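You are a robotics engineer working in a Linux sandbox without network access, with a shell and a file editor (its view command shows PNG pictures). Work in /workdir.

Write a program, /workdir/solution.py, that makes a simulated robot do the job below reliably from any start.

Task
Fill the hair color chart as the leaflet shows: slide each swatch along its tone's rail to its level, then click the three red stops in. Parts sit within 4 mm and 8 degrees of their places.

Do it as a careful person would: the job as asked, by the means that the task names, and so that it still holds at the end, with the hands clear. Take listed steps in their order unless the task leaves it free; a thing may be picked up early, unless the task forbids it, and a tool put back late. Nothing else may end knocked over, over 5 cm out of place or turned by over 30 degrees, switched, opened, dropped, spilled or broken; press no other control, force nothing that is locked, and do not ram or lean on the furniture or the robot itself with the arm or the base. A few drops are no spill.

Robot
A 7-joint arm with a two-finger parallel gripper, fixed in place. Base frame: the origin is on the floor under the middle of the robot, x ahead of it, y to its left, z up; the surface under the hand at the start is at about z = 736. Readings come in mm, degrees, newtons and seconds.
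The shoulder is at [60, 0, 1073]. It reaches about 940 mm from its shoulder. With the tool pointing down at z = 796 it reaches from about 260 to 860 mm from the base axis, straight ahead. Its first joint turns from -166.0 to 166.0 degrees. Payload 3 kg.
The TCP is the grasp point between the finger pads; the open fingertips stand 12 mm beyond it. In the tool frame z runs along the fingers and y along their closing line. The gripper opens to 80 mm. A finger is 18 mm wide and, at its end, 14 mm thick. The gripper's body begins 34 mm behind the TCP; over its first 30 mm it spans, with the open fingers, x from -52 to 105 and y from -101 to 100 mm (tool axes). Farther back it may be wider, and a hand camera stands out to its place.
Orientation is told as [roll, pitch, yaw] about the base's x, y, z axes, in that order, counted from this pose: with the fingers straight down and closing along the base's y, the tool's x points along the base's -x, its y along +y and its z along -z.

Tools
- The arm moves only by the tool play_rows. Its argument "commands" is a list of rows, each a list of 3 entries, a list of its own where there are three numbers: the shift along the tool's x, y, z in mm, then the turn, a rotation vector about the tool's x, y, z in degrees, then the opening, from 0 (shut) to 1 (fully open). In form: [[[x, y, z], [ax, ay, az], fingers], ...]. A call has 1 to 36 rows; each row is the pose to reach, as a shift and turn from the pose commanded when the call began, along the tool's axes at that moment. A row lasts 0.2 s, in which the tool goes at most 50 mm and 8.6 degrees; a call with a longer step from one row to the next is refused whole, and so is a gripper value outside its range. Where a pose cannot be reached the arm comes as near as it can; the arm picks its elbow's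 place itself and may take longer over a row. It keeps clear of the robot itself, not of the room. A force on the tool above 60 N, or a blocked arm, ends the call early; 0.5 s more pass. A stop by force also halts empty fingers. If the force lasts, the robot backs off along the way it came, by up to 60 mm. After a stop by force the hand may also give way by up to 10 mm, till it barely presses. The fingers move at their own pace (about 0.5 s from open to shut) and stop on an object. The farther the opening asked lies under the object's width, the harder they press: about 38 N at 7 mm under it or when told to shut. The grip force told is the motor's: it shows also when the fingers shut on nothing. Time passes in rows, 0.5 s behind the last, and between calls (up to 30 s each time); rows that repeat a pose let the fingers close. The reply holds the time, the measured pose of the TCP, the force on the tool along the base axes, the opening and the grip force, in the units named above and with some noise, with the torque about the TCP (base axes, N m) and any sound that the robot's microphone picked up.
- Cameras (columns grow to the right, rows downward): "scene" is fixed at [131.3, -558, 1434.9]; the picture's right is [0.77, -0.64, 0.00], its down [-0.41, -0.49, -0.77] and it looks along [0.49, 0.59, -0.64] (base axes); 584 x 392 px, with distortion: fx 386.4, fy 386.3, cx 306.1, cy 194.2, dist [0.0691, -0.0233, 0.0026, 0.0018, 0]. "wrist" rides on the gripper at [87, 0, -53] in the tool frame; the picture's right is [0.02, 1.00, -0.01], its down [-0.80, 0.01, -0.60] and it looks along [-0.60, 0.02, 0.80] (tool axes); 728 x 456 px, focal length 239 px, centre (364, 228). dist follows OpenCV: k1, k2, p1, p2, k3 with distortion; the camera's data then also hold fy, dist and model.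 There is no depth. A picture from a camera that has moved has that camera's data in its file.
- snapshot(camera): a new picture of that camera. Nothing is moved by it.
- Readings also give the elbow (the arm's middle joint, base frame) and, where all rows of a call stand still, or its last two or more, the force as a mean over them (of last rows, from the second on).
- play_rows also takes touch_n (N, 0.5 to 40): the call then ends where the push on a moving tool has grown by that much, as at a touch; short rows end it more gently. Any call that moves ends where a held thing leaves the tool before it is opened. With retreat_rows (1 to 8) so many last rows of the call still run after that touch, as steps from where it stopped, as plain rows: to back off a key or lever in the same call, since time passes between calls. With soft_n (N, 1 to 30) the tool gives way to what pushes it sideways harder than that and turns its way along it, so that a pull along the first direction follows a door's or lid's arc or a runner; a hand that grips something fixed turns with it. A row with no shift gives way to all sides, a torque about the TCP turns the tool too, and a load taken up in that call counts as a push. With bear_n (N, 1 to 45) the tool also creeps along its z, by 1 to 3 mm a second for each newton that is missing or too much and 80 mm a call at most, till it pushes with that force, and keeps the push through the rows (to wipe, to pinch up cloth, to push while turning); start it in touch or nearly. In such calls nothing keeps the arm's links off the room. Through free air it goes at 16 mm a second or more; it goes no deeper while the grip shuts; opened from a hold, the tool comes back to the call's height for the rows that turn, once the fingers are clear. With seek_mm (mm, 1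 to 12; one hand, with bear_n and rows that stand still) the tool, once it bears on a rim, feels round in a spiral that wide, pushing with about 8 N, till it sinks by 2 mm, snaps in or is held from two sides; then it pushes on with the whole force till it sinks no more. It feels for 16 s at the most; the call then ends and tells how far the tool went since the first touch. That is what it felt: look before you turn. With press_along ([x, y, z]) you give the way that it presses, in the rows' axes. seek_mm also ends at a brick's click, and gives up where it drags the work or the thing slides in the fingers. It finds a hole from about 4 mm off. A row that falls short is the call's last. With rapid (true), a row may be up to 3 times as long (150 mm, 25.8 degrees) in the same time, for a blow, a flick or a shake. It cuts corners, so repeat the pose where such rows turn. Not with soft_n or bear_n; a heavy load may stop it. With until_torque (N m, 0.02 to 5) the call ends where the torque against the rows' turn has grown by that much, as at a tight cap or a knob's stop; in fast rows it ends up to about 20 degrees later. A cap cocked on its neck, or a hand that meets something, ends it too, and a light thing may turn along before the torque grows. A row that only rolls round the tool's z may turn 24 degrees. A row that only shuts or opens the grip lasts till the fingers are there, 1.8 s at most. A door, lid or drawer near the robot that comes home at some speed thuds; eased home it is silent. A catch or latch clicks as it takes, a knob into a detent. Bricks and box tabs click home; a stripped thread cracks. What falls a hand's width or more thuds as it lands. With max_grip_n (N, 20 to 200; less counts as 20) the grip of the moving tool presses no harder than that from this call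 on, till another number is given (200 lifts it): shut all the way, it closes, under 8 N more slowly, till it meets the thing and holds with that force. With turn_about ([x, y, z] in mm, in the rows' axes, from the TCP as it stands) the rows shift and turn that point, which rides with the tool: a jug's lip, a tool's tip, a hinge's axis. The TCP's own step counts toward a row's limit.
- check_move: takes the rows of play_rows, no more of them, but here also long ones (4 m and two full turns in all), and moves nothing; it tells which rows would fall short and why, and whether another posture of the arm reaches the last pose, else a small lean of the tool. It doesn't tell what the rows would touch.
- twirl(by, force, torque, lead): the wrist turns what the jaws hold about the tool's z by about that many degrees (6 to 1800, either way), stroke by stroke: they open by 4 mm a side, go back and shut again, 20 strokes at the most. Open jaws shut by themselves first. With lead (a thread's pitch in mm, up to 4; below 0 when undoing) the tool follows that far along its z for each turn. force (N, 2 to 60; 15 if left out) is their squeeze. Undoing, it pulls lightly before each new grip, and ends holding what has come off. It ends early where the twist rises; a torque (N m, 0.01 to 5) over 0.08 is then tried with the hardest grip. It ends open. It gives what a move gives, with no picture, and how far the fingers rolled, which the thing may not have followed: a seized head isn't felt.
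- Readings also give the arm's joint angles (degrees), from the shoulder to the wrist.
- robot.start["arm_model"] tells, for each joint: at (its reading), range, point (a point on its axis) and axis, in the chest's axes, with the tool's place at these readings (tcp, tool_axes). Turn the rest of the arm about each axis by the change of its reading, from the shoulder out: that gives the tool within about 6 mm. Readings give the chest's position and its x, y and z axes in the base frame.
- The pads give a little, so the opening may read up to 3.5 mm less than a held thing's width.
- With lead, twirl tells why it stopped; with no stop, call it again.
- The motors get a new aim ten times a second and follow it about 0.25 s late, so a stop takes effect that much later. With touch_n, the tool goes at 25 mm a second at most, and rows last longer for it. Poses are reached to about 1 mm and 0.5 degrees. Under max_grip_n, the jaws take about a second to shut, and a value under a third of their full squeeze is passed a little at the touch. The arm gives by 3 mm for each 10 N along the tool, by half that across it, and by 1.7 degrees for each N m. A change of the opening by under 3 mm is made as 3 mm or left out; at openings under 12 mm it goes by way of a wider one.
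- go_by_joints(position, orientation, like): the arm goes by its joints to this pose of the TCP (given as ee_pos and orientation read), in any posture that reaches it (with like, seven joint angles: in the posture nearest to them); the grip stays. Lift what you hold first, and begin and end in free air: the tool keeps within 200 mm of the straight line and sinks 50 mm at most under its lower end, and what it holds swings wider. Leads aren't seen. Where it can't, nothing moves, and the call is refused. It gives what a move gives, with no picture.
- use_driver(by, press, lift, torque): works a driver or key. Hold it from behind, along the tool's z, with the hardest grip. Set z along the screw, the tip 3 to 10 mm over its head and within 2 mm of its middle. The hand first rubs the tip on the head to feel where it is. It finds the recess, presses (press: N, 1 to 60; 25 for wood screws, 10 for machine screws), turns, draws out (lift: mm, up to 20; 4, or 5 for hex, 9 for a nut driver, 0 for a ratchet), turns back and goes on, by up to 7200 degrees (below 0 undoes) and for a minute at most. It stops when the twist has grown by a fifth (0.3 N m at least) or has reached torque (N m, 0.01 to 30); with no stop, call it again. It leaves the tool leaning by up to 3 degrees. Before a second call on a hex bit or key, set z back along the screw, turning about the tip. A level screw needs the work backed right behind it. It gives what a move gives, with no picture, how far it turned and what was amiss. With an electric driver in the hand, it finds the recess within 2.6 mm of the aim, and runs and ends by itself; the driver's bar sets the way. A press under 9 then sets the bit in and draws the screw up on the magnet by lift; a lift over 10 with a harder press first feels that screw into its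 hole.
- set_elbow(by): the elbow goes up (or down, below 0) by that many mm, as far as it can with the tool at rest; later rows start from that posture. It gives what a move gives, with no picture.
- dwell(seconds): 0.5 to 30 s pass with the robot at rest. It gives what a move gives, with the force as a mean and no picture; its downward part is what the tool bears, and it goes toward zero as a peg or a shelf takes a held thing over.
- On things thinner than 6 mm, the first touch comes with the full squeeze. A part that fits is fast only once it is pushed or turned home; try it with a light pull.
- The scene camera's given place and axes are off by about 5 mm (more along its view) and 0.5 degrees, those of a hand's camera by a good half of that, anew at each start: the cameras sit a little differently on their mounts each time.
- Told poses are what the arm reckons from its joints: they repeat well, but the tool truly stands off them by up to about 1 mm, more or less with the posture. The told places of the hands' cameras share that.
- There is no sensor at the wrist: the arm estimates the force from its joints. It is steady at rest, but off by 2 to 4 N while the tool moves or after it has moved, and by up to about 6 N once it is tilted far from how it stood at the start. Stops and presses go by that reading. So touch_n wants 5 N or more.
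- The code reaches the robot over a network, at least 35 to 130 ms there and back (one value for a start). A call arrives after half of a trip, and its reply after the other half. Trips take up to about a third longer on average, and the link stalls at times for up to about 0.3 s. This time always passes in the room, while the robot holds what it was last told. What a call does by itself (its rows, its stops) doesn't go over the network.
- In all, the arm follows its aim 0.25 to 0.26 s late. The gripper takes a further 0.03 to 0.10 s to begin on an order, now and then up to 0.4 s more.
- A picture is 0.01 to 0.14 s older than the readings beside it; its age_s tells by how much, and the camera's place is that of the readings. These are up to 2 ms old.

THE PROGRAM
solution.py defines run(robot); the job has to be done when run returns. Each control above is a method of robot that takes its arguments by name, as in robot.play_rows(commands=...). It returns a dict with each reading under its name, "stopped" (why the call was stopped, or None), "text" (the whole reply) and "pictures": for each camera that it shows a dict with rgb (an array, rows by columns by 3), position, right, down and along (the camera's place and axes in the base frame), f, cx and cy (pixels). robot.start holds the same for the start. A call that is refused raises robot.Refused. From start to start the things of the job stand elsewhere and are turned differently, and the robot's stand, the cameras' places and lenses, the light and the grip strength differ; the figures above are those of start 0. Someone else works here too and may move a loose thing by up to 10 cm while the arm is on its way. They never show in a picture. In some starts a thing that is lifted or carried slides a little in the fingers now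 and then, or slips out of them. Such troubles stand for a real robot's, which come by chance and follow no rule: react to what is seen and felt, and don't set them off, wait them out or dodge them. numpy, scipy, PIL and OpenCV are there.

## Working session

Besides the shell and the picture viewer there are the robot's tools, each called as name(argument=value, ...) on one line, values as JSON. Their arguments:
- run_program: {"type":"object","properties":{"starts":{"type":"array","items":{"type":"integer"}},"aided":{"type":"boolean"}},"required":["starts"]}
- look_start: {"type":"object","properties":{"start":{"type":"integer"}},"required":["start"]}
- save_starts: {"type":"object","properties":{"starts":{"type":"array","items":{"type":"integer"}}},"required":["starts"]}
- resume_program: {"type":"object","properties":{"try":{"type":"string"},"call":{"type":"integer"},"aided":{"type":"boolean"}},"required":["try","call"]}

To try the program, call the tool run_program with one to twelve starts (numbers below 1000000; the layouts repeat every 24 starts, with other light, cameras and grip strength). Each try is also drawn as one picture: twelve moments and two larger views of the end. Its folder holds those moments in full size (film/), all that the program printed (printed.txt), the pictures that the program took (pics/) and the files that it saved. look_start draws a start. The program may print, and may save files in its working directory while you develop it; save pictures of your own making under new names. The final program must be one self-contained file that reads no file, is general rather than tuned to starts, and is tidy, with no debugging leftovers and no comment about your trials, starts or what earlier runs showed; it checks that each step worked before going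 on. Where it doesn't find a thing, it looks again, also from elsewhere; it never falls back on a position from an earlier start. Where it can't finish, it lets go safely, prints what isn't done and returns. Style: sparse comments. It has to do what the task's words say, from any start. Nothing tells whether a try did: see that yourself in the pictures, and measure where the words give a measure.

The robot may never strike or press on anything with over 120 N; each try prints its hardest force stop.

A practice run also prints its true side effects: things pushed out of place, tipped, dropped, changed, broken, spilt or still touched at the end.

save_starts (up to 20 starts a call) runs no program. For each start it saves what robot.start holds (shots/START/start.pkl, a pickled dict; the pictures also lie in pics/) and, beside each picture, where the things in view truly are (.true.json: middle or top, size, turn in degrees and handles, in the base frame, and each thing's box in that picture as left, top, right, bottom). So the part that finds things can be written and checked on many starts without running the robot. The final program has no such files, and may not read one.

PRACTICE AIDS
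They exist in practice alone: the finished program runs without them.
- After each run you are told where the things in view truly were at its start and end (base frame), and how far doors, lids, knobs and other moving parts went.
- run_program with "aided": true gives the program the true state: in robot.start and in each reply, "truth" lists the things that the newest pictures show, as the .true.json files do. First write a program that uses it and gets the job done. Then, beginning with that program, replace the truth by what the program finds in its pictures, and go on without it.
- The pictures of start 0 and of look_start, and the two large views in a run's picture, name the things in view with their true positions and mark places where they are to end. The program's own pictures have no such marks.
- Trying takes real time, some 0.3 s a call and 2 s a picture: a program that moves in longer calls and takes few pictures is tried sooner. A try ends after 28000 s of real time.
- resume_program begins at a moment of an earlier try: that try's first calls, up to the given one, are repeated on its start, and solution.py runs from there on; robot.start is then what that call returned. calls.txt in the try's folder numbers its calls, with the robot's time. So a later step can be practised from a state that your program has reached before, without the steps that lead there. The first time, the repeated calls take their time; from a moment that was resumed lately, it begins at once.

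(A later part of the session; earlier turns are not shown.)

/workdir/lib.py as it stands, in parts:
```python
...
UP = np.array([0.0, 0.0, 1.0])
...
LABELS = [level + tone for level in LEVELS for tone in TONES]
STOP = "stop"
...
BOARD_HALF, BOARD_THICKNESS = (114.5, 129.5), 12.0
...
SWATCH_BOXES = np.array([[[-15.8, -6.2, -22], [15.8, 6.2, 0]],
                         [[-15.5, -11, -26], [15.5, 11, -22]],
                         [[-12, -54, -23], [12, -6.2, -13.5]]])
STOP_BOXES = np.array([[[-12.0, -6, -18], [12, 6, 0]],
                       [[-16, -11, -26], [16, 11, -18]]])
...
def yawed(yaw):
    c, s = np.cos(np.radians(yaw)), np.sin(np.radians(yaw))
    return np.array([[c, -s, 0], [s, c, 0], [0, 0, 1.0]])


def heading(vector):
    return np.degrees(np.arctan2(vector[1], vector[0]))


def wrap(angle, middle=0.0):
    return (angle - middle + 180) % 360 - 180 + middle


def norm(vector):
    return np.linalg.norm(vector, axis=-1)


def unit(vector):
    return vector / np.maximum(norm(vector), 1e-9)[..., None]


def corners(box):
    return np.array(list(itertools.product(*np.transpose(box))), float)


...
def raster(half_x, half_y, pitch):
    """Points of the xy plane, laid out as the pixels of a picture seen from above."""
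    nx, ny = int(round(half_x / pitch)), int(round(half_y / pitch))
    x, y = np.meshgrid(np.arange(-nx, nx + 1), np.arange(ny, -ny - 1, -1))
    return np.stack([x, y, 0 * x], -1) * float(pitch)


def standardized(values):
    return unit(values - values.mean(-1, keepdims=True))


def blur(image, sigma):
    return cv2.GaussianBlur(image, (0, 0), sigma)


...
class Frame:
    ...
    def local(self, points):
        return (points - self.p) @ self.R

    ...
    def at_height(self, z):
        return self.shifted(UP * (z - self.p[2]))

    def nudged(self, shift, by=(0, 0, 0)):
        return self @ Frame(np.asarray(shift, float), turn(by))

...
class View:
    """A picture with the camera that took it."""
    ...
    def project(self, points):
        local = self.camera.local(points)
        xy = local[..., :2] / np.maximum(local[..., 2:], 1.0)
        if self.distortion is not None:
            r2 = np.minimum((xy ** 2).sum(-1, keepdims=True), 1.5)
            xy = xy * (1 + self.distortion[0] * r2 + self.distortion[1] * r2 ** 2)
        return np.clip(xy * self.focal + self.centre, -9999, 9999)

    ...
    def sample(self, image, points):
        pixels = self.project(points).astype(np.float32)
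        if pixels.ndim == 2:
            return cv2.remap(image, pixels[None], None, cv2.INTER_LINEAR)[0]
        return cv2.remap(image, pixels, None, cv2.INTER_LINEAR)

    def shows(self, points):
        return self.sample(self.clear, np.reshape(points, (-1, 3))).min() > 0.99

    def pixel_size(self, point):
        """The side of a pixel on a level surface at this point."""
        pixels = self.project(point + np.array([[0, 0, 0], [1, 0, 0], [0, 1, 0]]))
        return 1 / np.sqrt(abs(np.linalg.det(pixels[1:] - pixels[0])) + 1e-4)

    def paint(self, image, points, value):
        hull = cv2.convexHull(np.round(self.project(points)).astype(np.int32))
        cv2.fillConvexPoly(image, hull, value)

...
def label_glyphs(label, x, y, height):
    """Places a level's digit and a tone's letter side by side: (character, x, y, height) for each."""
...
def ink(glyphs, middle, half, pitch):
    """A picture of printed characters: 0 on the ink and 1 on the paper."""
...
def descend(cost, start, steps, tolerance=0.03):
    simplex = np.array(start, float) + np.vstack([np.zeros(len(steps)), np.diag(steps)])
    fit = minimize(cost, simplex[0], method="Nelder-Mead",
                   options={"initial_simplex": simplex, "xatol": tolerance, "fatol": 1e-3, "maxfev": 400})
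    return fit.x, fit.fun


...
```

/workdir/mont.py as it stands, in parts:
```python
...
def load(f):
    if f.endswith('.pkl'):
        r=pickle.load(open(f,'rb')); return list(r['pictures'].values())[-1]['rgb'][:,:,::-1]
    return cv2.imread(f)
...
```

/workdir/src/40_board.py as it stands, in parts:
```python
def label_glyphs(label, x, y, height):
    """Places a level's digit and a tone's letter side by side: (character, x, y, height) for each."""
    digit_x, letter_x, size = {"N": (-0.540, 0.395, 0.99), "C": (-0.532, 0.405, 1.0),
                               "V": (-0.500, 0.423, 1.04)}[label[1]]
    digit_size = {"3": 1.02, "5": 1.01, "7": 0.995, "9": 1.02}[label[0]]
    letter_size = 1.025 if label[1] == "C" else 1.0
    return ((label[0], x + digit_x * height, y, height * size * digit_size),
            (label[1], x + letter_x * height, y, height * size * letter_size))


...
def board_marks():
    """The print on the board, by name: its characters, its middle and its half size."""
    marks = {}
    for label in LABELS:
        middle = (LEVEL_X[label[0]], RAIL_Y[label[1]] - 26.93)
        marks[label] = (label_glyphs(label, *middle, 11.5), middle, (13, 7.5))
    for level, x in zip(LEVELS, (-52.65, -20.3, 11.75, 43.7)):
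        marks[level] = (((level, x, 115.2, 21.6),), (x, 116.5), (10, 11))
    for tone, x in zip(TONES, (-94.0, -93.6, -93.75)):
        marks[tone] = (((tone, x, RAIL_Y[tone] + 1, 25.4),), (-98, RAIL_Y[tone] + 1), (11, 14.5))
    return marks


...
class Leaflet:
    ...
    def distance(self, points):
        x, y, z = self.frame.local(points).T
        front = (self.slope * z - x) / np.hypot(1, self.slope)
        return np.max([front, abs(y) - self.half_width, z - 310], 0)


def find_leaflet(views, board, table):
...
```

run_program(starts=[2,5,7,10,16,18,19,22], aided=true)

```text
start 2: the program ran to its end; ended at 94 s after 68 calls; force stops 0; side effects: none; picture: runs/009_start2/film.png
truly, at the start (base frame, mm): color chart board middle [658.0, 30.0, 761.0], turned -103.0 degrees; hair swatch middle [718.0, 224.0, 762.0], turned 27.0 degrees; hair swatch middle [605.0, -165.0, 762.0], turned 65.0 degrees; hair swatch middle [633.0, -435.0, 762.0], turned -33.0 degrees; hair swatch middle [531.0, -414.0, 762.0], turned -135.0 degrees; hair swatch middle [697.0, 556.0, 762.0], turned 169.0 degrees; hair swatch middle [639.0, 230.0, 762.0], turned -107.0 degrees; hair swatch middle [549.0, 341.0, 762.0], turned 117.0 degrees; hair swatch middle [744.0, -272.0, 762.0], turned -146.0 degrees; hair swatch middle [485.0, -279.0, 762.0], turned 72.0 degrees; hair swatch middle [396.0, 33.0, 762.0], turned -166.0 degrees; hair swatch middle [442.0, -80.0, 762.0], turned 66.0 degrees; hair swatch middle [630.0, -275.0, 762.0], turned -117.0 degrees; rail stop middle [419.0, -240.0, 762.0], turned 7.0 degrees; rail stop middle [621.0, 326.0, 762.0], turned -170.0 degrees; rail stop middle [434.0, -154.0, 762.0], turned 173.0 degrees
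truly, at the end (base frame, mm): color chart board middle [658.0, 30.0, 761.0], turned -103.0 degrees; hair swatch middle [718.0, 224.0, 762.0], turned 27.0 degrees; hair swatch middle [605.0, -165.0, 762.0], turned 65.0 degrees; hair swatch middle [633.0, -435.0, 762.0], turned -33.0 degrees; hair swatch middle [531.0, -414.0, 762.0], turned -135.0 degrees; hair swatch middle [697.0, 556.0, 762.0], turned 169.0 degrees; hair swatch middle [639.0, 230.0, 762.0], turned -107.0 degrees; hair swatch middle [549.0, 341.0, 762.0], turned 117.0 degrees; hair swatch middle [744.0, -272.0, 762.0], turned -146.0 degrees; hair swatch middle [485.0, -279.0, 762.0], turned 72.0 degrees; hair swatch middle [396.0, 33.0, 762.0], turned -166.0 degrees; hair swatch middle [630.0, -275.0, 762.0], turned -117.0 degrees; rail stop middle [419.0, -240.0, 762.0], turned 7.0 degrees; rail stop middle [621.0, 326.0, 762.0], turned -170.0 degrees
CAL [ 1.5  -2.99 -1.02  0.21  0.01 -0.01] [658.7   30.35 761.04] -102.81 0.999 749.05
LEAF [822.50457377  46.90037277 749.04874617] -11.128270163575861 210.90098643152754 0.5757488052737927

start 5: the program ran to its end; ended at 90 s after 68 calls; force stops 0; side effects: none; picture: runs/009_start5/film.png
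truly, at the start (base frame, mm): color chart board middle [636.0, -67.0, 747.0], turned -99.0 degrees; hair swatch middle [657.0, -316.0, 748.0], turned -147.0 degrees; hair swatch middle [344.0, 244.0, 748.0], turned -164.0 degrees; hair swatch middle [748.0, -410.0, 748.0], turned -94.0 degrees; hair swatch middle [584.0, 267.0, 748.0], turned 55.0 degrees; hair swatch middle [710.0, 262.0, 748.0], turned 103.0 degrees; hair swatch middle [457.0, 219.0, 748.0], turned -97.0 degrees; hair swatch middle [462.0, -289.0, 748.0], turned -105.0 degrees; hair swatch middle [570.0, -368.0, 748.0], turned 151.0 degrees; hair swatch middle [718.0, 130.0, 748.0], turned 97.0 degrees; hair swatch middle [588.0, -260.0, 748.0], turned 179.0 degrees; hair swatch middle [645.0, 192.0, 748.0], turned 76.0 degrees; hair swatch middle [678.0, -415.0, 748.0], turned -178.0 degrees; rail stop middle [705.0, -240.0, 748.0], turned -119.0 degrees; rail stop middle [572.0, 367.0, 748.0], turned 32.0 degrees; rail stop middle [382.0, -333.0, 748.0], turned -50.0 degrees
truly, at the end (base frame, mm): color chart board middle [636.0, -67.0, 747.0], turned -99.0 degrees; hair swatch middle [657.0, -316.0, 748.0], turned -147.0 degrees; hair swatch middle [344.0, 244.0, 748.0], turned -164.0 degrees; hair swatch middle [748.0, -410.0, 748.0], turned -94.0 degrees; hair swatch middle [584.0, 267.0, 748.0], turned 55.0 degrees; hair swatch middle [710.0, 262.0, 748.0], turned 103.0 degrees; hair swatch middle [457.0, 219.0, 748.0], turned -97.0 degrees; hair swatch middle [462.0, -289.0, 748.0], turned -105.0 degrees; hair swatch middle [570.0, -368.0, 748.0], turned 151.0 degrees; hair swatch middle [718.0, 130.0, 748.0], turned 97.0 degrees; hair swatch middle [588.0, -260.0, 748.0], turned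 179.0 degrees; hair swatch middle [645.0, 192.0, 748.0], turned 76.0 degrees; hair swatch middle [678.0, -415.0, 748.0], turned -178.0 degrees; rail stop middle [705.0, -240.0, 748.0], turned -119.0 degrees; rail stop middle [572.0, 367.0, 748.0], turned 32.0 degrees; rail stop middle [382.0, -333.0, 748.0], turned -50.0 degrees
CAL [-0.99  0.91 -0.7   0.07 -0.12  0.  ] [635.72 -66.93 746.72] -98.79 1.0587 734.02
LEAF [807.64928275 -41.1403649  734.01926718] 0.47946290453993146 228.86785700775104 0.5788623215119044

start 7: the program ran to its end; ended at 95 s after 68 calls; force stops 0; side effects: none; picture: runs/009_start7/film.png
truly, at the start (base frame, mm): color chart board middle [663.0, 116.0, 745.0], turned -101.0 degrees; hair swatch middle [582.0, -61.0, 746.0], turned 171.0 degrees; hair swatch middle [734.0, 562.0, 746.0], turned 42.0 degrees; hair swatch middle [527.0, 567.0, 746.0], turned -55.0 degrees; hair swatch middle [435.0, -225.0, 746.0], turned 173.0 degrees; hair swatch middle [432.0, 292.0, 746.0], turned -8.0 degrees; hair swatch middle [721.0, -62.0, 746.0], turned -98.0 degrees; hair swatch middle [619.0, 469.0, 746.0], turned 111.0 degrees; hair swatch middle [651.0, -268.0, 746.0], turned -151.0 degrees; hair swatch middle [750.0, -133.0, 746.0], turned 99.0 degrees; hair swatch middle [632.0, 313.0, 746.0], turned -89.0 degrees; hair swatch middle [536.0, -142.0, 746.0], turned -51.0 degrees; hair swatch middle [460.0, 193.0, 746.0], turned -171.0 degrees; rail stop middle [622.0, -124.0, 746.0], turned -28.0 degrees; rail stop middle [432.0, 372.0, 746.0], turned 33.0 degrees; rail stop middle [478.0, 36.0, 746.0], turned 76.0 degrees
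truly, at the end (base frame, mm): color chart board middle [663.0, 116.0, 745.0], turned -101.0 degrees; hair swatch middle [582.0, -61.0, 746.0], turned 171.0 degrees; hair swatch middle [734.0, 562.0, 746.0], turned 42.0 degrees; hair swatch middle [527.0, 567.0, 746.0], turned -55.0 degrees; hair swatch middle [432.0, 292.0, 746.0], turned -8.0 degrees; hair swatch middle [721.0, -62.0, 746.0], turned -98.0 degrees; hair swatch middle [651.0, -268.0, 746.0], turned -151.0 degrees; hair swatch middle [750.0, -133.0, 746.0], turned 99.0 degrees; hair swatch middle [632.0, 313.0, 746.0], turned -89.0 degrees; hair swatch middle [536.0, -142.0, 746.0], turned -51.0 degrees; hair swatch middle [460.0, 193.0, 746.0], turned -171.0 degrees; rail stop middle [622.0, -124.0, 746.0], turned -28.0 degrees; rail stop middle [478.0, 36.0, 746.0], turned 76.0 degrees
CAL [ 0.84 -1.    1.34  0.02  0.04 -0.04] [662.85 115.68 745.1 ] -101.71 1.0077 733.0
LEAF [842.91758236  73.04766805 733.00337778] -4.204031352799433 204.3346512475834 0.581492269058075

start 10: the program ran to its end; ended at 79 s after 60 calls; force stops 0; side effects: none; picture: runs/009_start10/film.png
truly, at the start (base frame, mm): color chart board middle [463.0, 509.0, 752.0], turned -32.0 degrees; hair swatch middle [692.0, 371.0, 753.0], turned -113.0 degrees; hair swatch middle [255.0, 399.0, 753.0], turned -80.0 degrees; hair swatch middle [277.0, 633.0, 753.0], turned -85.0 degrees; hair swatch middle [680.0, 62.0, 753.0], turned -38.0 degrees; hair swatch middle [336.0, 715.0, 753.0], turned -52.0 degrees; hair swatch middle [168.0, 698.0, 753.0], turned -38.0 degrees; hair swatch middle [749.0, 203.0, 753.0], turned 22.0 degrees; hair swatch middle [403.0, 815.0, 753.0], turned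 -141.0 degrees; hair swatch middle [161.0, 544.0, 753.0], turned 97.0 degrees; hair swatch middle [590.0, 371.0, 753.0], turned 62.0 degrees; hair swatch middle [209.0, 842.0, 753.0], turned 156.0 degrees; hair swatch middle [427.0, 235.0, 753.0], turned -46.0 degrees; rail stop middle [507.0, 214.0, 753.0], turned -159.0 degrees; rail stop middle [80.0, 731.0, 753.0], turned -103.0 degrees; rail stop middle [801.0, 391.0, 753.0], turned 61.0 degrees
truly, at the end (base frame, mm): color chart board middle [463.0, 509.0, 752.0], turned -32.0 degrees; hair swatch middle [692.0, 371.0, 753.0], turned -113.0 degrees; hair swatch middle [255.0, 399.0, 753.0], turned -80.0 degrees; hair swatch middle [277.0, 633.0, 753.0], turned -85.0 degrees; hair swatch middle [680.0, 62.0, 753.0], turned -38.0 degrees; hair swatch middle [336.0, 715.0, 753.0], turned -52.0 degrees; hair swatch middle [168.0, 698.0, 753.0], turned -38.0 degrees; hair swatch middle [749.0, 203.0, 753.0], turned 22.0 degrees; hair swatch middle [403.0, 815.0, 753.0], turned -141.0 degrees; hair swatch middle [161.0, 544.0, 753.0], turned 97.0 degrees; hair swatch middle [590.0, 371.0, 753.0], turned 62.0 degrees; hair swatch middle [209.0, 842.0, 753.0], turned 156.0 degrees; hair swatch middle [427.0, 235.0, 753.0], turned -46.0 degrees; rail stop middle [507.0, 214.0, 753.0], turned -159.0 degrees; rail stop middle [80.0, 731.0, 753.0], turned -103.0 degrees; rail stop middle [801.0, 391.0, 753.0], turned 61.0 degrees
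CAL [-1.1  -4.72  2.65 -0.25  0.08 -0.15] [463.27 508.65 751.91] -32.32 1.0393 739.43
LEAF [642.5710198  582.58001312 739.43413594] 47.07447767831728 223.16704121506456 0.577893606253024

start 16: the program ran to its end; ended at 101 s after 68 calls; force stops 0; side effects: none; picture: runs/009_start16/film.png
truly, at the start (base frame, mm): color chart board middle [655.0, -15.0, 761.0], turned -98.0 degrees; hair swatch middle [454.0, -235.0, 762.0], turned -33.0 degrees; hair swatch middle [628.0, -303.0, 762.0], turned -98.0 degrees; hair swatch middle [598.0, -507.0, 762.0], turned 164.0 degrees; hair swatch middle [456.0, 441.0, 762.0], turned 100.0 degrees; hair swatch middle [454.0, 6.0, 762.0], turned 61.0 degrees; hair swatch middle [511.0, 185.0, 762.0], turned -155.0 degrees; hair swatch middle [748.0, 244.0, 762.0], turned -176.0 degrees; hair swatch middle [448.0, 140.0, 762.0], turned -101.0 degrees; hair swatch middle [534.0, -232.0, 762.0], turned 12.0 degrees; hair swatch middle [333.0, -334.0, 762.0], turned 112.0 degrees; hair swatch middle [641.0, 217.0, 762.0], turned 115.0 degrees; hair swatch middle [664.0, -212.0, 762.0], turned 1.0 degrees; rail stop middle [485.0, -352.0, 762.0], turned -101.0 degrees; rail stop middle [451.0, 266.0, 762.0], turned 49.0 degrees; rail stop middle [714.0, -264.0, 762.0], turned 112.0 degrees
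truly, at the end (base frame, mm): color chart board middle [655.0, -15.0, 761.0], turned -98.0 degrees; hair swatch middle [454.0, -235.0, 762.0], turned -33.0 degrees; hair swatch middle [628.0, -303.0, 762.0], turned -98.0 degrees; hair swatch middle [598.0, -507.0, 762.0], turned 164.0 degrees; hair swatch middle [456.0, 441.0, 762.0], turned 100.0 degrees; hair swatch middle [454.0, 6.0, 762.0], turned 61.0 degrees; hair swatch middle [511.0, 185.0, 762.0], turned -155.0 degrees; hair swatch middle [748.0, 244.0, 762.0], turned -176.0 degrees; hair swatch middle [448.0, 140.0, 762.0], turned -101.0 degrees; hair swatch middle [534.0, -232.0, 762.0], turned 12.0 degrees; hair swatch middle [333.0, -334.0, 762.0], turned 112.0 degrees; hair swatch middle [641.0, 217.0, 762.0], turned 115.0 degrees; hair swatch middle [664.0, -212.0, 762.0], turned 1.0 degrees; rail stop middle [485.0, -352.0, 762.0], turned -101.0 degrees; rail stop middle [451.0, 266.0, 762.0], turned 49.0 degrees; rail stop middle [714.0, -264.0, 762.0], turned 112.0 degrees
CAL [-2.53 -0.08 -1.88  0.14 -0.05 -0.01] [654.98 -15.73 761.44] -97.83 1.0051 749.37
LEAF [803.8074615  -29.75139712 749.37481807] -8.019640130968632 235.51854870823462 0.5769454233096385

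start 18: the program ran to its end; ended at 99 s after 68 calls; force stops 0; side effects: none; picture: runs/009_start18/film.png
truly, at the start (base frame, mm): color chart board middle [633.0, -33.0, 744.0], turned 3.0 degrees; hair swatch middle [357.0, -282.0, 745.0], turned -68.0 degrees; hair swatch middle [679.0, 250.0, 745.0], turned 128.0 degrees; hair swatch middle [658.0, -271.0, 745.0], turned -111.0 degrees; hair swatch middle [473.0, -242.0, 745.0], turned -4.0 degrees; hair swatch middle [630.0, 173.0, 745.0], turned 95.0 degrees; hair swatch middle [599.0, -355.0, 745.0], turned 5.0 degrees; hair swatch middle [753.0, -334.0, 745.0], turned -11.0 degrees; hair swatch middle [400.0, 403.0, 745.0], turned -83.0 degrees; hair swatch middle [442.0, 30.0, 745.0], turned -38.0 degrees; hair swatch middle [484.0, 274.0, 745.0], turned -86.0 degrees; hair swatch middle [671.0, 427.0, 745.0], turned 97.0 degrees; hair swatch middle [368.0, -143.0, 745.0], turned 177.0 degrees; rail stop middle [719.0, -228.0, 745.0], turned -163.0 degrees; rail stop middle [538.0, 241.0, 745.0], turned 34.0 degrees; rail stop middle [453.0, -130.0, 745.0], turned -86.0 degrees
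truly, at the end (base frame, mm): color chart board middle [633.0, -33.0, 744.0], turned 3.0 degrees; hair swatch middle [357.0, -282.0, 745.0], turned -68.0 degrees; hair swatch middle [679.0, 250.0, 745.0], turned 128.0 degrees; hair swatch middle [630.0, 173.0, 745.0], turned 95.0 degrees; hair swatch middle [753.0, -334.0, 745.0], turned -11.0 degrees; hair swatch middle [400.0, 403.0, 745.0], turned -83.0 degrees; hair swatch middle [442.0, 30.0, 745.0], turned -38.0 degrees; hair swatch middle [671.0, 427.0, 745.0], turned 97.0 degrees; hair swatch middle [368.0, -143.0, 745.0], turned 177.0 degrees; rail stop middle [719.0, -228.0, 745.0], turned -163.0 degrees
CAL [-1.31  0.52  0.21 -0.06  0.38 -0.05] [631.58 -32.77 743.02] 3.05 0.9613 731.49
LEAF [783.56738393 -75.40132029 731.48714374] 1.2234554232195205 222.56100546241908 0.5794874443673121

start 19: the program ran to its end; ended at 92 s after 68 calls; force stops 0; side effects: none; picture: runs/009_start19/film.png
truly, at the start (base frame, mm): color chart board middle [661.0, 38.0, 753.0], turned -82.0 degrees; hair swatch middle [407.0, -79.0, 754.0], turned -6.0 degrees; hair swatch middle [471.0, 116.0, 754.0], turned 140.0 degrees; hair swatch middle [461.0, 237.0, 754.0], turned 153.0 degrees; hair swatch middle [752.0, -226.0, 754.0], turned 156.0 degrees; hair swatch middle [782.0, 261.0, 754.0], turned 3.0 degrees; hair swatch middle [532.0, -450.0, 754.0], turned -16.0 degrees; hair swatch middle [634.0, -162.0, 754.0], turned 95.0 degrees; hair swatch middle [654.0, -328.0, 754.0], turned 169.0 degrees; hair swatch middle [568.0, 276.0, 754.0], turned -135.0 degrees; hair swatch middle [847.0, 347.0, 754.0], turned -65.0 degrees; hair swatch middle [660.0, 239.0, 754.0], turned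 62.0 degrees; hair swatch middle [409.0, -366.0, 754.0], turned 26.0 degrees; rail stop middle [499.0, -305.0, 754.0], turned 23.0 degrees; rail stop middle [570.0, 425.0, 754.0], turned 35.0 degrees; rail stop middle [535.0, -135.0, 754.0], turned -64.0 degrees
truly, at the end (base frame, mm): color chart board middle [661.0, 38.0, 753.0], turned -82.0 degrees; hair swatch middle [407.0, -79.0, 754.0], turned -6.0 degrees; hair swatch middle [471.0, 116.0, 754.0], turned 140.0 degrees; hair swatch middle [461.0, 237.0, 754.0], turned 153.0 degrees; hair swatch middle [752.0, -226.0, 754.0], turned 156.0 degrees; hair swatch middle [782.0, 261.0, 754.0], turned 3.0 degrees; hair swatch middle [568.0, 276.0, 754.0], turned -135.0 degrees; hair swatch middle [847.0, 347.0, 754.0], turned -65.0 degrees; hair swatch middle [660.0, 239.0, 754.0], turned 62.0 degrees; hair swatch middle [409.0, -366.0, 754.0], turned 26.0 degrees; rail stop middle [499.0, -305.0, 754.0], turned 23.0 degrees; rail stop middle [570.0, 425.0, 754.0], turned 35.0 degrees
CAL [ 1.82 -1.4   3.67 -0.05 -0.38  0.15] [661.23  37.51 752.36] -82.4 0.9897 740.49
LEAF [826.64213702  61.83977705 740.48764987] 4.863742876442644 211.70244132618353 0.577793738818941

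start 22: the program ran to its end; ended at 94 s after 64 calls; force stops 0; side effects: none; picture: runs/009_start22/film.png
truly, at the start (base frame, mm): color chart board middle [458.0, 482.0, 754.0], turned -35.0 degrees; hair swatch middle [607.0, 236.0, 755.0], turned 4.0 degrees; hair swatch middle [328.0, 741.0, 755.0], turned -61.0 degrees; hair swatch middle [450.0, 180.0, 755.0], turned 91.0 degrees; hair swatch middle [144.0, 781.0, 755.0], turned 151.0 degrees; hair swatch middle [99.0, 452.0, 755.0], turned -93.0 degrees; hair swatch middle [261.0, 608.0, 755.0], turned -46.0 degrees; hair swatch middle [748.0, 398.0, 755.0], turned 107.0 degrees; hair swatch middle [44.0, 725.0, 755.0], turned 43.0 degrees; hair swatch middle [201.0, 397.0, 755.0], turned 111.0 degrees; hair swatch middle [729.0, 310.0, 755.0], turned -53.0 degrees; hair swatch middle [356.0, 320.0, 755.0], turned 167.0 degrees; hair swatch middle [874.0, 251.0, 755.0], turned 131.0 degrees; rail stop middle [516.0, 133.0, 755.0], turned 176.0 degrees; rail stop middle [287.0, 798.0, 755.0], turned 66.0 degrees; rail stop middle [563.0, 48.0, 755.0], turned 33.0 degrees
truly, at the end (base frame, mm): color chart board middle [458.0, 482.0, 754.0], turned -35.0 degrees; hair swatch middle [607.0, 236.0, 755.0], turned 4.0 degrees; hair swatch middle [328.0, 741.0, 755.0], turned -61.0 degrees; hair swatch middle [450.0, 180.0, 755.0], turned 91.0 degrees; hair swatch middle [144.0, 781.0, 755.0], turned 151.0 degrees; hair swatch middle [99.0, 452.0, 755.0], turned -93.0 degrees; hair swatch middle [261.0, 608.0, 755.0], turned -46.0 degrees; hair swatch middle [748.0, 398.0, 755.0], turned 107.0 degrees; hair swatch middle [44.0, 725.0, 755.0], turned 43.0 degrees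; hair swatch middle [201.0, 397.0, 755.0], turned 111.0 degrees; hair swatch middle [729.0, 310.0, 755.0], turned -53.0 degrees; hair swatch middle [356.0, 320.0, 755.0], turned 167.0 degrees; hair swatch middle [874.0, 251.0, 755.0], turned 131.0 degrees; rail stop middle [516.0, 133.0, 755.0], turned 176.0 degrees; rail stop middle [287.0, 798.0, 755.0], turned 66.0 degrees; rail stop middle [563.0, 48.0, 755.0], turned 33.0 degrees
CAL [ 3.39  1.38  1.69  0.06 -0.2  -0.32] [458.12 482.08 753.44] -35.11 1.0169 741.24
LEAF [584.05254904 597.08085229 741.23545074] 44.2260559380586 236.21732323463294 0.5780594584541235
```

```bash
cd /workdir; cat > dl.py <<'EOF'
from lib import *
import pickle,glob
np.set_printoptions(precision=2,suppress=True,linewidth=170)
def unpack(p):
    v=View(p); v.clear=p['clear'].astype(np.float32); return v
def logs(pat='runs/00[89]_*/log.pkl'):
    for f in sorted(glob.glob(pat)):
        L=pickle.load(open(f,'rb')); L['name']=f.split('/')[1]
        for k in ('cal','leaf','survey'): L[k]=[unpack(p) for p in L[k]]
        L['close']=[(i,unpack(p)) for i,p in L['close']]
        L['board']=Frame(*L['board']); s=L['scale']
        L['parts']={i:('swatch' in t['name'],Frame(np.array([*t['centre'][:2],L['table']+26*s]),yawed(t['yaw'])).nudged([0,21.5*s*('swatch' in t['name']),0])) for i,t in enumerate(L['truth']) if i}
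        yield L
def sheet(ims,n,out):
    ims=list(ims)
    while len(ims)%n: ims.append(ims[0]*0)
    cv2.imwrite(out,np.vstack([np.hstack(ims[i:i+n]) for i in range(0,len(ims),n)]).clip(0,255).astype(np.uint8)[:,:,::-1])
EOF
python3 - <<'EOF'
from dl import *
ims=[];ims2=[]
for L in logs():
    row=[]
    for i,v in sorted(L['close'],key=lambda t:t[0]):
        row.append(v.sample(v.rgb,L['parts'][i][1](raster(30,20,.5))))
    ims+=row+[row[0]*0]*(15-len(row))
    for i,(sw,f) in L['parts'].items():
        vs=[v for v in L['survey'] if v.shows(f(raster(16,8,8)))]
        v=min(vs,key=lambda v:v.pixel_size(f.p))
        im=v.sample(v.rgb,f(raster(30,20,.5))); cv2.putText(im,'%d %.2f'%(len(vs),v.pixel_size(f.p)),(0,10),0,.35,(255,255,0)); ims2.append(im)
sheet(ims,15,'v/a.png');sheet(ims2,15,'v/b.png')
EOF
```

```text
(no output)
```

View /workdir/v/a.png

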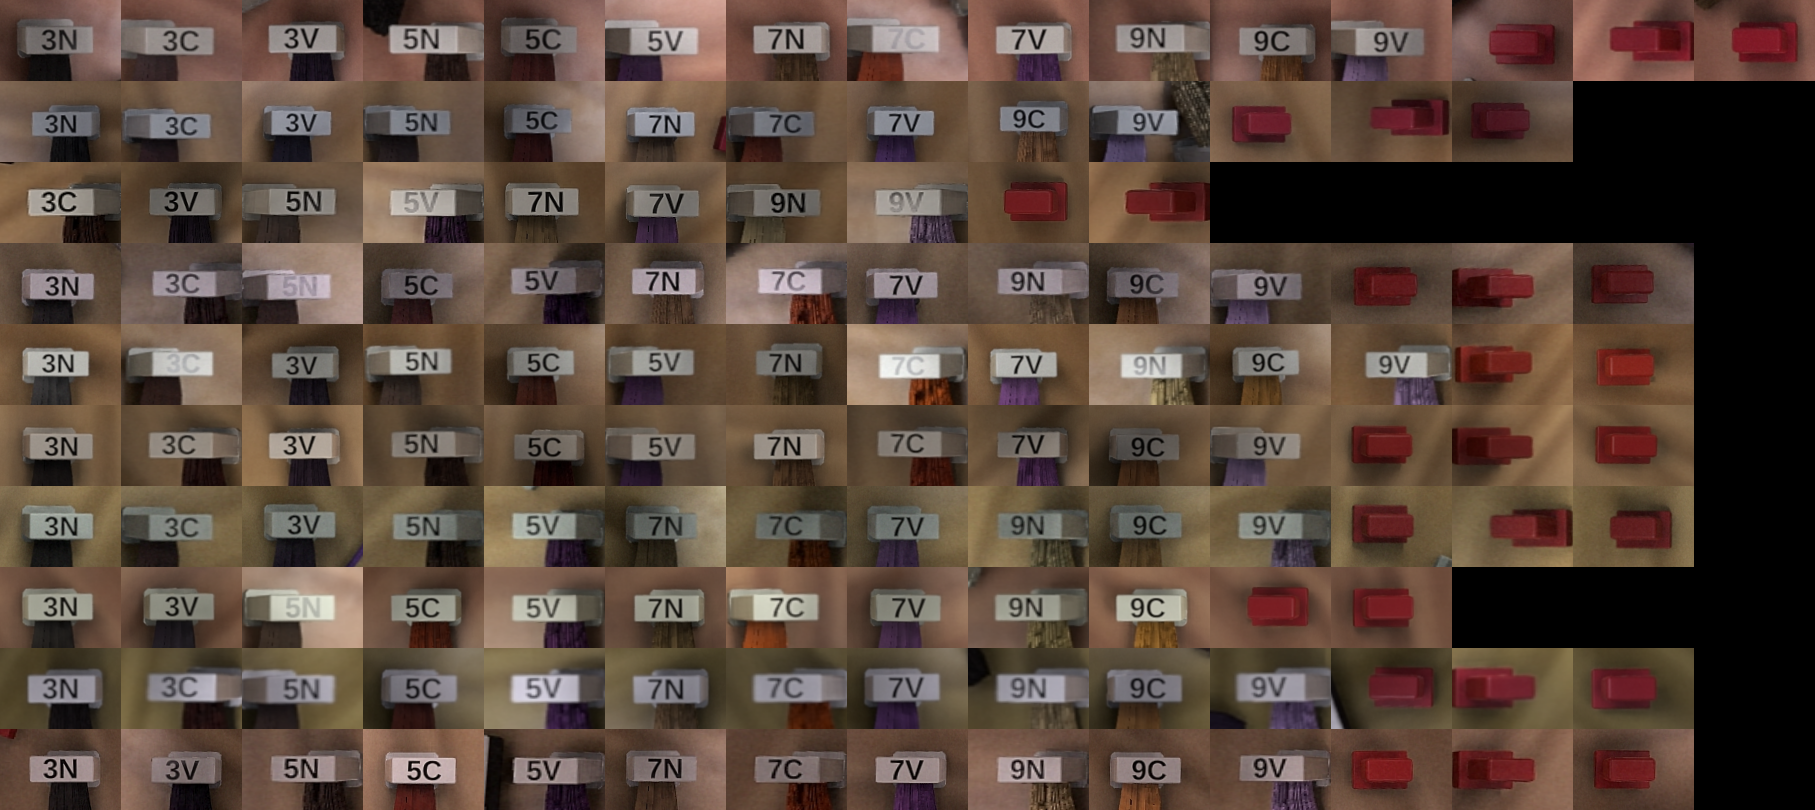

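View /workdir/v/b.png

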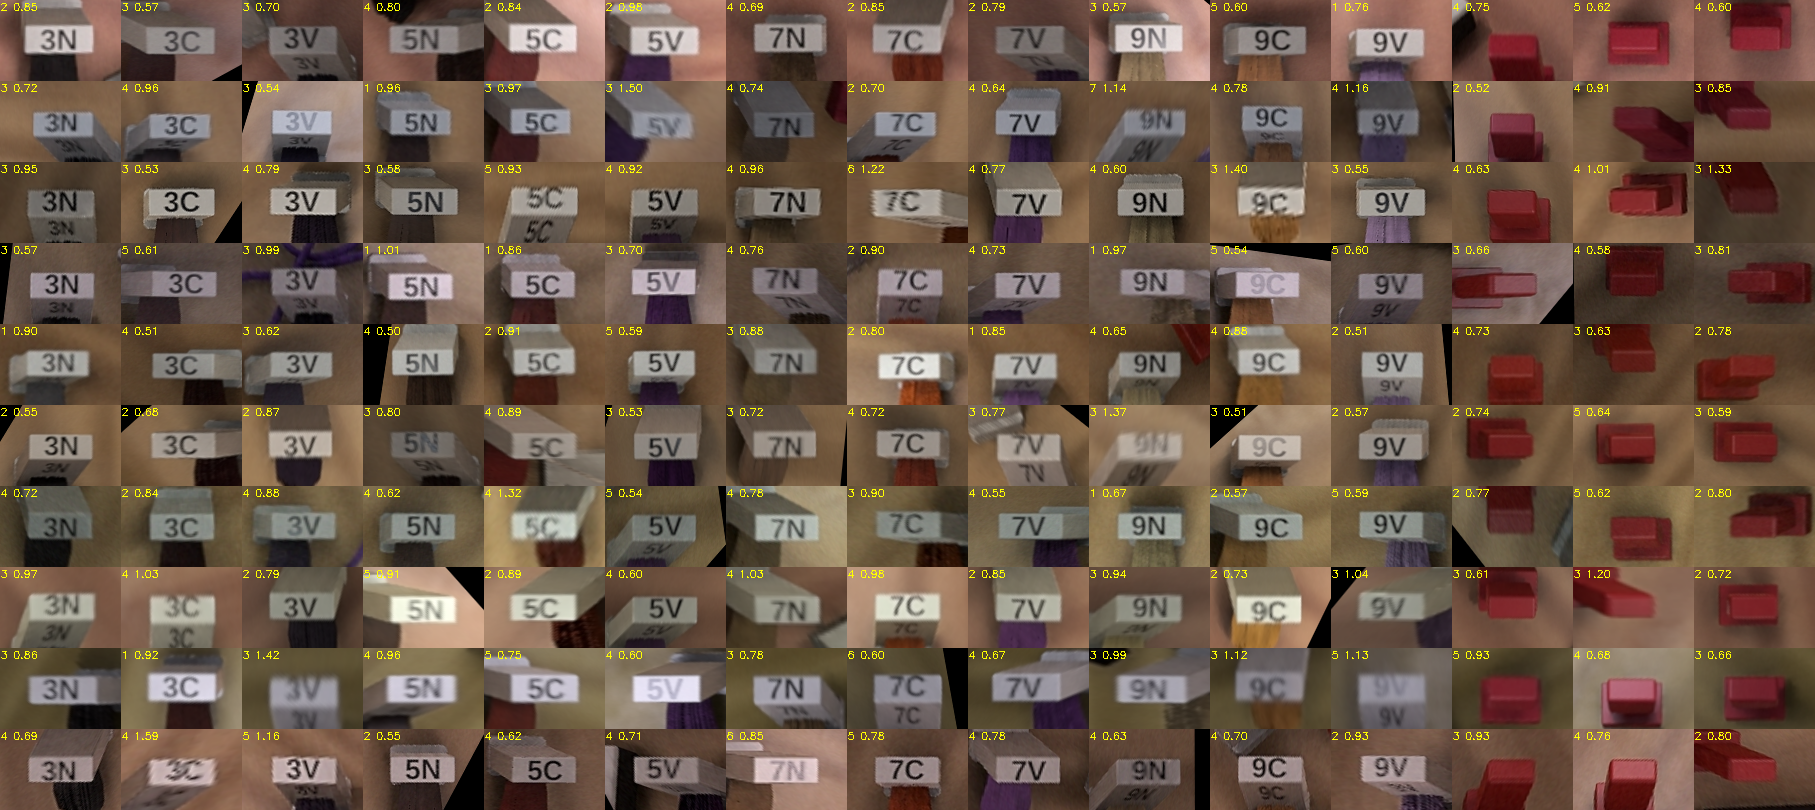

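```bash
cd /workdir
cat > src/50_parts.py <<'EOF'
@dataclass(eq=False)
class Part:
    kind: str
    frame: Frame
    score: float = 0.0


def boxes_of(kind, scale):
    return (STOP_BOXES if kind == STOP else SWATCH_BOXES) * scale


TOP_HALF = (13, 5.4)


@lru_cache(maxsize=None)
def top_labels(pitch, softness):
    """The twelve labels as they look on a swatch's top, each as one row."""
    pictures = [ink(label_glyphs(label, 0, 0, 9.5), (0, 0), TOP_HALF, pitch) for label in LABELS]
    return standardized(np.array([blur(picture, softness / pitch).ravel() for picture in pictures]))


def label_scores(view, frame, scale, softness=0.5):
    seen = view.sample(view.gray, frame(raster(*TOP_HALF, 0.5) * scale))
    return top_labels(0.5, softness) @ standardized(seen.ravel())


def read_swatch(view, guess, scale, yaws=range(0, 360, 10), slack=4):
    """Finds and reads a swatch's label near a guess of its frame."""
    field = raster(TOP_HALF[0] + slack, TOP_HALF[1] + slack, 1.0) * scale
    frames = [guess.nudged([0, 0, 0], [0, 0, yaw]) for yaw in yaws]
    seen = np.array([blur(view.sample(view.gray, frame(field)), 0.5) for frame in frames])
    windows = np.lib.stride_tricks.sliding_window_view(seen, raster(*TOP_HALF, 1.0).shape[:2], (1, 2))
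    scores = (standardized(windows.reshape(*windows.shape[:3], -1)) @ top_labels(1.0, 0.8).T).max(-1)
    softness = round(float(np.clip(0.7 * view.pixel_size(guess.p), 0.4, 1.0)), 1)
    found = []
    for k in np.argsort(-scores.max((1, 2)))[:2]:
        row, column = np.unravel_index(scores[k].argmax(), scores[k].shape)
        frame = frames[k].nudged(np.array([column - slack, slack - row, 0]) * scale)
        if scores[k].max() > 0.6:
            def mismatch(x):
                return -label_scores(view, slid(frame, x), scale, softness).max()

            frame = slid(frame, descend(mismatch, [0, 0, 0], [0.5, 0.5, 3])[0])
        final = label_scores(view, frame, scale, softness)
        found.append(Part(LABELS[final.argmax()], frame, final.max()))
    return max(found, key=lambda part: part.score)


def slid(frame, x):
    return frame @ Frame(np.array([x[0], x[1], 0]), yawed(x[2]))


def redness(view, white):
    r, g, b = np.moveaxis(view.rgb / white, -1, 0)
    red = np.minimum(r - 2 * g + b, 1.5 * (r - b)) / (r + g + b + 20)
    return np.clip((red - 0.12) / 0.24, 0, 1).astype(np.float32)


def coverage(view, points, pixels, grown=0.0):
    """How far each pixel lies within the outline of a convex body: from 0 to 1."""
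    hull = cv2.convexHull(view.project(points).astype(np.float32))[:, 0]
    sides = unit(np.roll(hull, -1, 0) - hull)
    normals = sides[:, ::-1] * np.float32([1, -1])
    outside = (normals @ pixels.T - (normals * hull).sum(1)[:, None]).max(0)
    return np.clip(0.5 + (grown - outside) / 2, 0, 1)


def pixels_around(view, points, margin):
    region = np.zeros(view.gray.shape, np.uint8)
    view.paint(region, points, 1)
    rows, columns = np.nonzero(cv2.dilate(region, np.ones((2 * margin + 1,) * 2)) * view.clear)
    return np.float32([columns, rows]).T, (rows, columns)


def stop_outline(view, frame, scale, pixels):
    rounding = 1.2
    grown = (rounding - 0.2) * view.focal[0] / max(view.camera.local(frame.p)[2], 20)
    cores = boxes_of(STOP, scale) + [[rounding], [-rounding]]
    return np.maximum(*[coverage(view, frame(corners(box)), pixels, grown) for box in cores])


def fit_stop(view, red, guess, scale, yaws=(0, 45, 90, 135)):
    """Fits a standing stop's outline to the red in the picture."""
    pixels, where = pixels_around(view, guess(corners([[-19, -19, -26], [19, 19, 0]]) * scale), 3)
    if len(pixels) < 100:
        return Part(STOP, guess)
    seen = standardized(red[where])

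    def mismatch(x):
        return -standardized(stop_outline(view, slid(guess, x), scale, pixels)) @ seen

    x, cost = descend(mismatch, min(([0, 0, yaw] for yaw in yaws), key=mismatch), [2, 2, 15], 0.1)
    return Part(STOP, slid(guess, x), -cost)


def peaks(image, floor, spacing, most):
    rows, columns = np.nonzero((image > floor) & (image == ndimage.maximum_filter(image, spacing)))
    order = np.argsort(-image[rows, columns])[:most]
    return rows[order], columns[order]


def spot_parts(view, top, scale, white, wanted):
    """The parts that stand with their tops at this height, at the places that `wanted` accepts."""
    field = Frame(view.camera.p, yawed(heading(view.camera.R[:, 1]))).at_height(top)
    field = field(raster(220, 300, 1.0) + [70, 0, 0])
    shown = cv2.erode(view.sample(view.clear, field), np.ones((13, 13))) > 0.99
    shown &= wanted(field.reshape(-1, 3)).reshape(shown.shape)
    colours = view.sample(view.rgb, field) / np.float32(white)
    paper = cv2.morphologyEx(colours, cv2.MORPH_CLOSE, np.ones((5, 5)))
    pale = paper.min(2) > 0.72 * paper.max(2)
    strokes = (paper - colours).mean(2) / (paper.mean(2) + 30)
    parts = [read_swatch(view, Frame(p, np.eye(3)), scale)
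             for p in field[peaks(blur(strokes * pale * shown, 4), 0.025, 11, 30)]]
    parts = [part for part in parts if part.score > 0.78]
    red = redness(view, white)
    field = field - UP * 15 * scale
    for p in field[peaks(blur(view.sample(red, field), 8) * shown, 0.55, 25, 8)]:
        stop = fit_stop(view, red, Frame(p, np.eye(3)).at_height(top), scale)
        if stop.score > 0.85:
            parts.append(stop)
    return [part for part in parts if view.shows(part.frame(raster(12, 6, 6)))]


def paper_white(view, board, scale):
    """The colour cast of the hand's camera, from the board."""
    points = board(raster(100, 110, 5).reshape(-1, 3) * scale)
    colour = np.median(view.sample(view.rgb, points)[view.sample(view.clear, points) > 0.99], 0)
    return colour / colour.mean()


EOF
cat src/[1-5]0_*.py > lib.py; cat > t2.py <<'EOF'
from dl import *
S={l:[] for l in LABELS}; I={l:[] for l in LABELS}; E=[];ES=[]
for L in logs():
    s=L['scale']; w=paper_white(L['cal'][0],L['board'],s); out=[]
    for i,v in L['close']:
        sw,f=L['parts'][i]
        if sw:
            p=read_swatch(v,f.nudged([1,-2,0],[0,0,33]),s); lab=LABELS[i-1]
            sc=np.sort(label_scores(v,p.frame,s))
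            if p.kind!=lab or p.score<.85: print('BAD',L['name'],lab,p.kind,p.score); continue
            x,c=descend(lambda x:-label_scores(v,slid(p.frame,x),s*np.array([1+x[3]/10,1+x[4]/10,1]))[i-1],[0]*5,[.3,.3,1,.3,.3])
            S[lab].append([*x,p.score,-c,sc[-1]-sc[-2]]); E.append([*f.local(p.frame.p)[:2],wrap(p.frame.yaw-f.yaw)])
            g=v.sample(v.rgb.min(2),slid(p.frame,x)(raster(20,10,.1))); I[lab].append(g/np.median(g[70:130,60:100]))
        else:
            p=fit_stop(v,redness(v,w),f.nudged([3,-2,0],[0,0,20]),s)
            ES.append([*f.local(p.frame.p)[:2],wrap(2*(p.frame.yaw-f.yaw))/2,p.score,f.local(p.frame.p)[0]*np.sign(f.local(v.camera.p)[0])])
for l in LABELS:
    g=np.mean(I[l],0); px=np.diff(g[70:130].mean(0)); py=np.diff(np.r_[g[:,60:100].T,g[:,300:340].T].mean(0))
    print(l,len(S[l]),np.mean(S[l],0),'minmargin %.3f'%np.min(S[l],0)[-1],'edges',np.array([px[:80].argmax()+.5-200,px[320:].argmin()+320.5-200,100-py[:70].argmax()-.5,100-py[130:].argmin()-130.5])/10)
print(np.mean(E,0),np.std(E,0)); print(np.mean(ES,0),np.std(ES,0),np.min(ES,0))
EOF
python3 t2.py
```

```text
BAD 008_start23 7C 7C 0.49273387
BAD 009_start10 9V 9V 0.79689914
BAD 009_start10 5V 5V 0.8223951
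BAD 009_start16 5N 5N 0.7283787
BAD 009_start18 3C 3C 0.80814755
BAD 009_start18 7C 7C 0.8260379
BAD 009_start22 5N 5N 0.8371274
3N 9 [ 0.   -0.   -0.04  0.01  0.06  0.96  0.94  0.08] minmargin 0.063 edges [-15.95  15.45   6.35  -6.65]
3C 7 [ 0.01 -0.01 -0.08  0.07  0.08  0.93  0.93  0.09] minmargin 0.056 edges [-15.55  16.95   6.25  -6.65]
3V 8 [ 0.03 -0.04 -0.44 -0.31 -0.46  0.94  0.94  0.09] minmargin 0.076 edges [-15.75  16.35   6.35  -6.75]
5N 8 [-0.02 -0.02 -0.09  0.15  0.19  0.93  0.93  0.09] minmargin 0.074 edges [-15.55  15.65   6.15  -6.65]
5C 8 [ 0.   -0.01  0.04 -0.03  0.1   0.94  0.92  0.09] minmargin 0.088 edges [-16.25  15.55   6.45  -6.35]
5V 8 [ 0.01 -0.02 -0.1  -0.2  -0.23  0.93  0.93  0.1 ] minmargin 0.092 edges [-15.25  16.75   6.25  -6.55]
7N 10 [-0.01 -0.01  0.03  0.11 -0.02  0.95  0.94  0.14] minmargin 0.137 edges [-15.45  16.05   6.05  -6.45]
7C 7 [-0.    0.01  0.02 -0.01  0.01  0.93  0.94  0.18] minmargin 0.156 edges [-14.95  16.95   6.15  -6.65]
7V 10 [ 0.03  0.07 -0.78 -0.23 -0.48  0.95  0.94  0.18] minmargin 0.168 edges [-15.85  16.05   6.35  -6.55]
9N 8 [ 0.    0.01  0.04 -0.01  0.03  0.94  0.94  0.07] minmargin 0.057 edges [-15.25  16.35   6.25  -6.65]
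9C 9 [-0.01 -0.   -0.09 -0.01  0.15  0.95  0.94  0.08] minmargin 0.079 edges [-19.75  15.55   6.15  -6.45]
9V 8 [ 0.01 -0.07 -0.38 -0.35 -0.44  0.91  0.93  0.09] minmargin 0.083 edges [-15.05  16.75   6.15  -6.45]
[-0.23  0.06  0.17] [0.63 0.71 0.53]
[-0.27 -0.    0.01  0.98  0.1 ] [0.7  0.71 0.44 0.01 0.75] [-2.09 -1.51 -0.79  0.95 -1.59]
```

```bash
cd /workdir; python3 - <<'EOF'
p='src/40_board.py'; s=open(p).read()
s=s.replace("""    digit_x, letter_x, size = {"N": (-0.540, 0.395, 0.99), "C": (-0.532, 0.405, 1.0),
                               "V": (-0.500, 0.423, 1.04)}[label[1]]
""","""    digit_x, letter_x = {"N": (-0.545, 0.399), "C": (-0.532, 0.405), "V": (-0.481, 0.407)}[label[1]]
""").replace("height * size * ","height * ")
s=s.replace("""        marks[label] = (label_glyphs(label, *middle, 11.5), middle, (13, 7.5))""","""        height = {"N": 11.4, "C": 11.5, "V": 11.96}[label[1]]
        marks[label] = (label_glyphs(label, *middle, height), middle, (13, 7.5))""")
open(p,'w').write(s)
p='src/50_parts.py'; s=open(p).read()
s=s.replace("label_glyphs(label, 0, 0, 9.5)","label_glyphs(label, -0.25, 0.1, 9.55)")
open(p,'w').write(s)
EOF
cat src/[1-5]0_*.py > lib.py; cat > t3.py <<'EOF'
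from dl import *
import time
for L in logs():
    s=L['scale']; w=paper_white(L['cal'][0],L['board'],s); B=L['board']; leaf=find_leaflet(L['leaf'],B,L['table'])
    want=lambda P:(leaf.distance(P)>0)&((abs(B.local(P)[:,:2])>np.array(BOARD_HALF)*s).any(1))
    hits={i:[] for i in L['parts']}; t0=time.time(); bad=[]
    for v in L['survey']:
        for p in spot_parts(v,L['table']+26*s,s,w,want):
            i=min(hits,key=lambda i:norm(L['parts'][i][1].p-p.frame.p)); d=norm(L['parts'][i][1].p-p.frame.p)
            k=(LABELS+[STOP]*3)[i-1]
            if d<5 and k==p.kind: hits[i].append(p.score)
            else: bad.append('%s>%s d%.0f %.2f'%(k,p.kind,d,p.score))
    print(L['name'],'%.1fs'%(time.time()-t0),' '.join('%d:%.2f'%(len(h),max(h+[0])) for h in hits.values()),bad)
EOF
python3 t3.py
```

```text
008_start23 4.1s 2:0.94 3:0.96 3:0.95 3:0.96 2:0.93 2:0.93 3:0.96 2:0.92 2:0.98 3:0.93 4:0.97 1:0.96 4:0.99 3:1.00 3:1.00 []
008_start4 3.7s 3:0.95 3:0.93 3:0.97 1:0.93 2:0.92 1:0.85 3:0.96 2:0.97 4:0.97 1:0.89 2:0.94 3:0.95 2:0.99 3:0.99 3:0.99 ['9C>9V d303 0.88']
009_start10 3.6s 3:0.92 3:0.95 2:0.91 2:0.96 2:0.84 3:0.93 2:0.89 1:0.83 4:0.91 3:0.95 2:0.82 3:0.96 4:0.99 2:0.97 3:0.97 ['stop>9V d163 0.79']
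009_start16 3.9s 3:0.96 4:0.97 1:0.93 1:0.93 1:0.93 3:0.94 3:0.95 2:0.93 4:0.96 1:0.92 3:0.95 4:0.97 2:0.98 4:0.98 3:0.98 ['5N>7N d275 0.78']
009_start18 3.6s 1:0.98 4:0.97 3:0.98 4:0.97 1:0.94 3:0.98 2:0.97 2:0.97 1:0.97 4:0.96 2:0.95 2:0.98 4:0.98 3:0.97 2:0.97 []
009_start19 3.8s 2:0.96 2:0.96 2:0.95 3:0.95 2:0.94 2:0.96 3:0.96 2:0.96 3:0.95 1:0.87 3:0.94 2:0.98 2:0.97 3:0.97 3:0.98 []
009_start2 3.9s 4:0.97 2:0.95 1:0.96 2:0.98 1:0.86 5:0.97 3:0.96 4:0.96 4:0.98 1:0.97 2:0.96 4:0.98 2:0.95 3:0.97 2:0.96 ['3N>7N d213 0.79']
009_start22 3.3s 3:0.95 2:0.95 2:0.96 3:0.94 2:0.94 4:0.97 2:0.95 2:0.95 2:0.96 2:0.95 2:0.94 1:0.89 4:0.99 3:0.98 2:0.99 []
009_start5 3.4s 3:0.97 1:0.97 2:0.89 2:0.95 2:0.96 4:0.97 4:0.98 4:0.97 4:0.97 3:0.94 2:0.94 1:0.97 2:0.98 2:0.95 3:0.98 ['stop>3V d216 0.79', '7V>7N d178 0.79', '3N>9N d30 0.78', '3N>9N d30 0.78']
009_start7 3.9s 4:0.91 2:0.84 2:0.87 2:0.96 4:0.95 3:0.95 3:0.95 3:0.94 3:0.94 4:0.92 4:0.93 2:0.92 3:0.99 4:0.98 2:0.98 []
```

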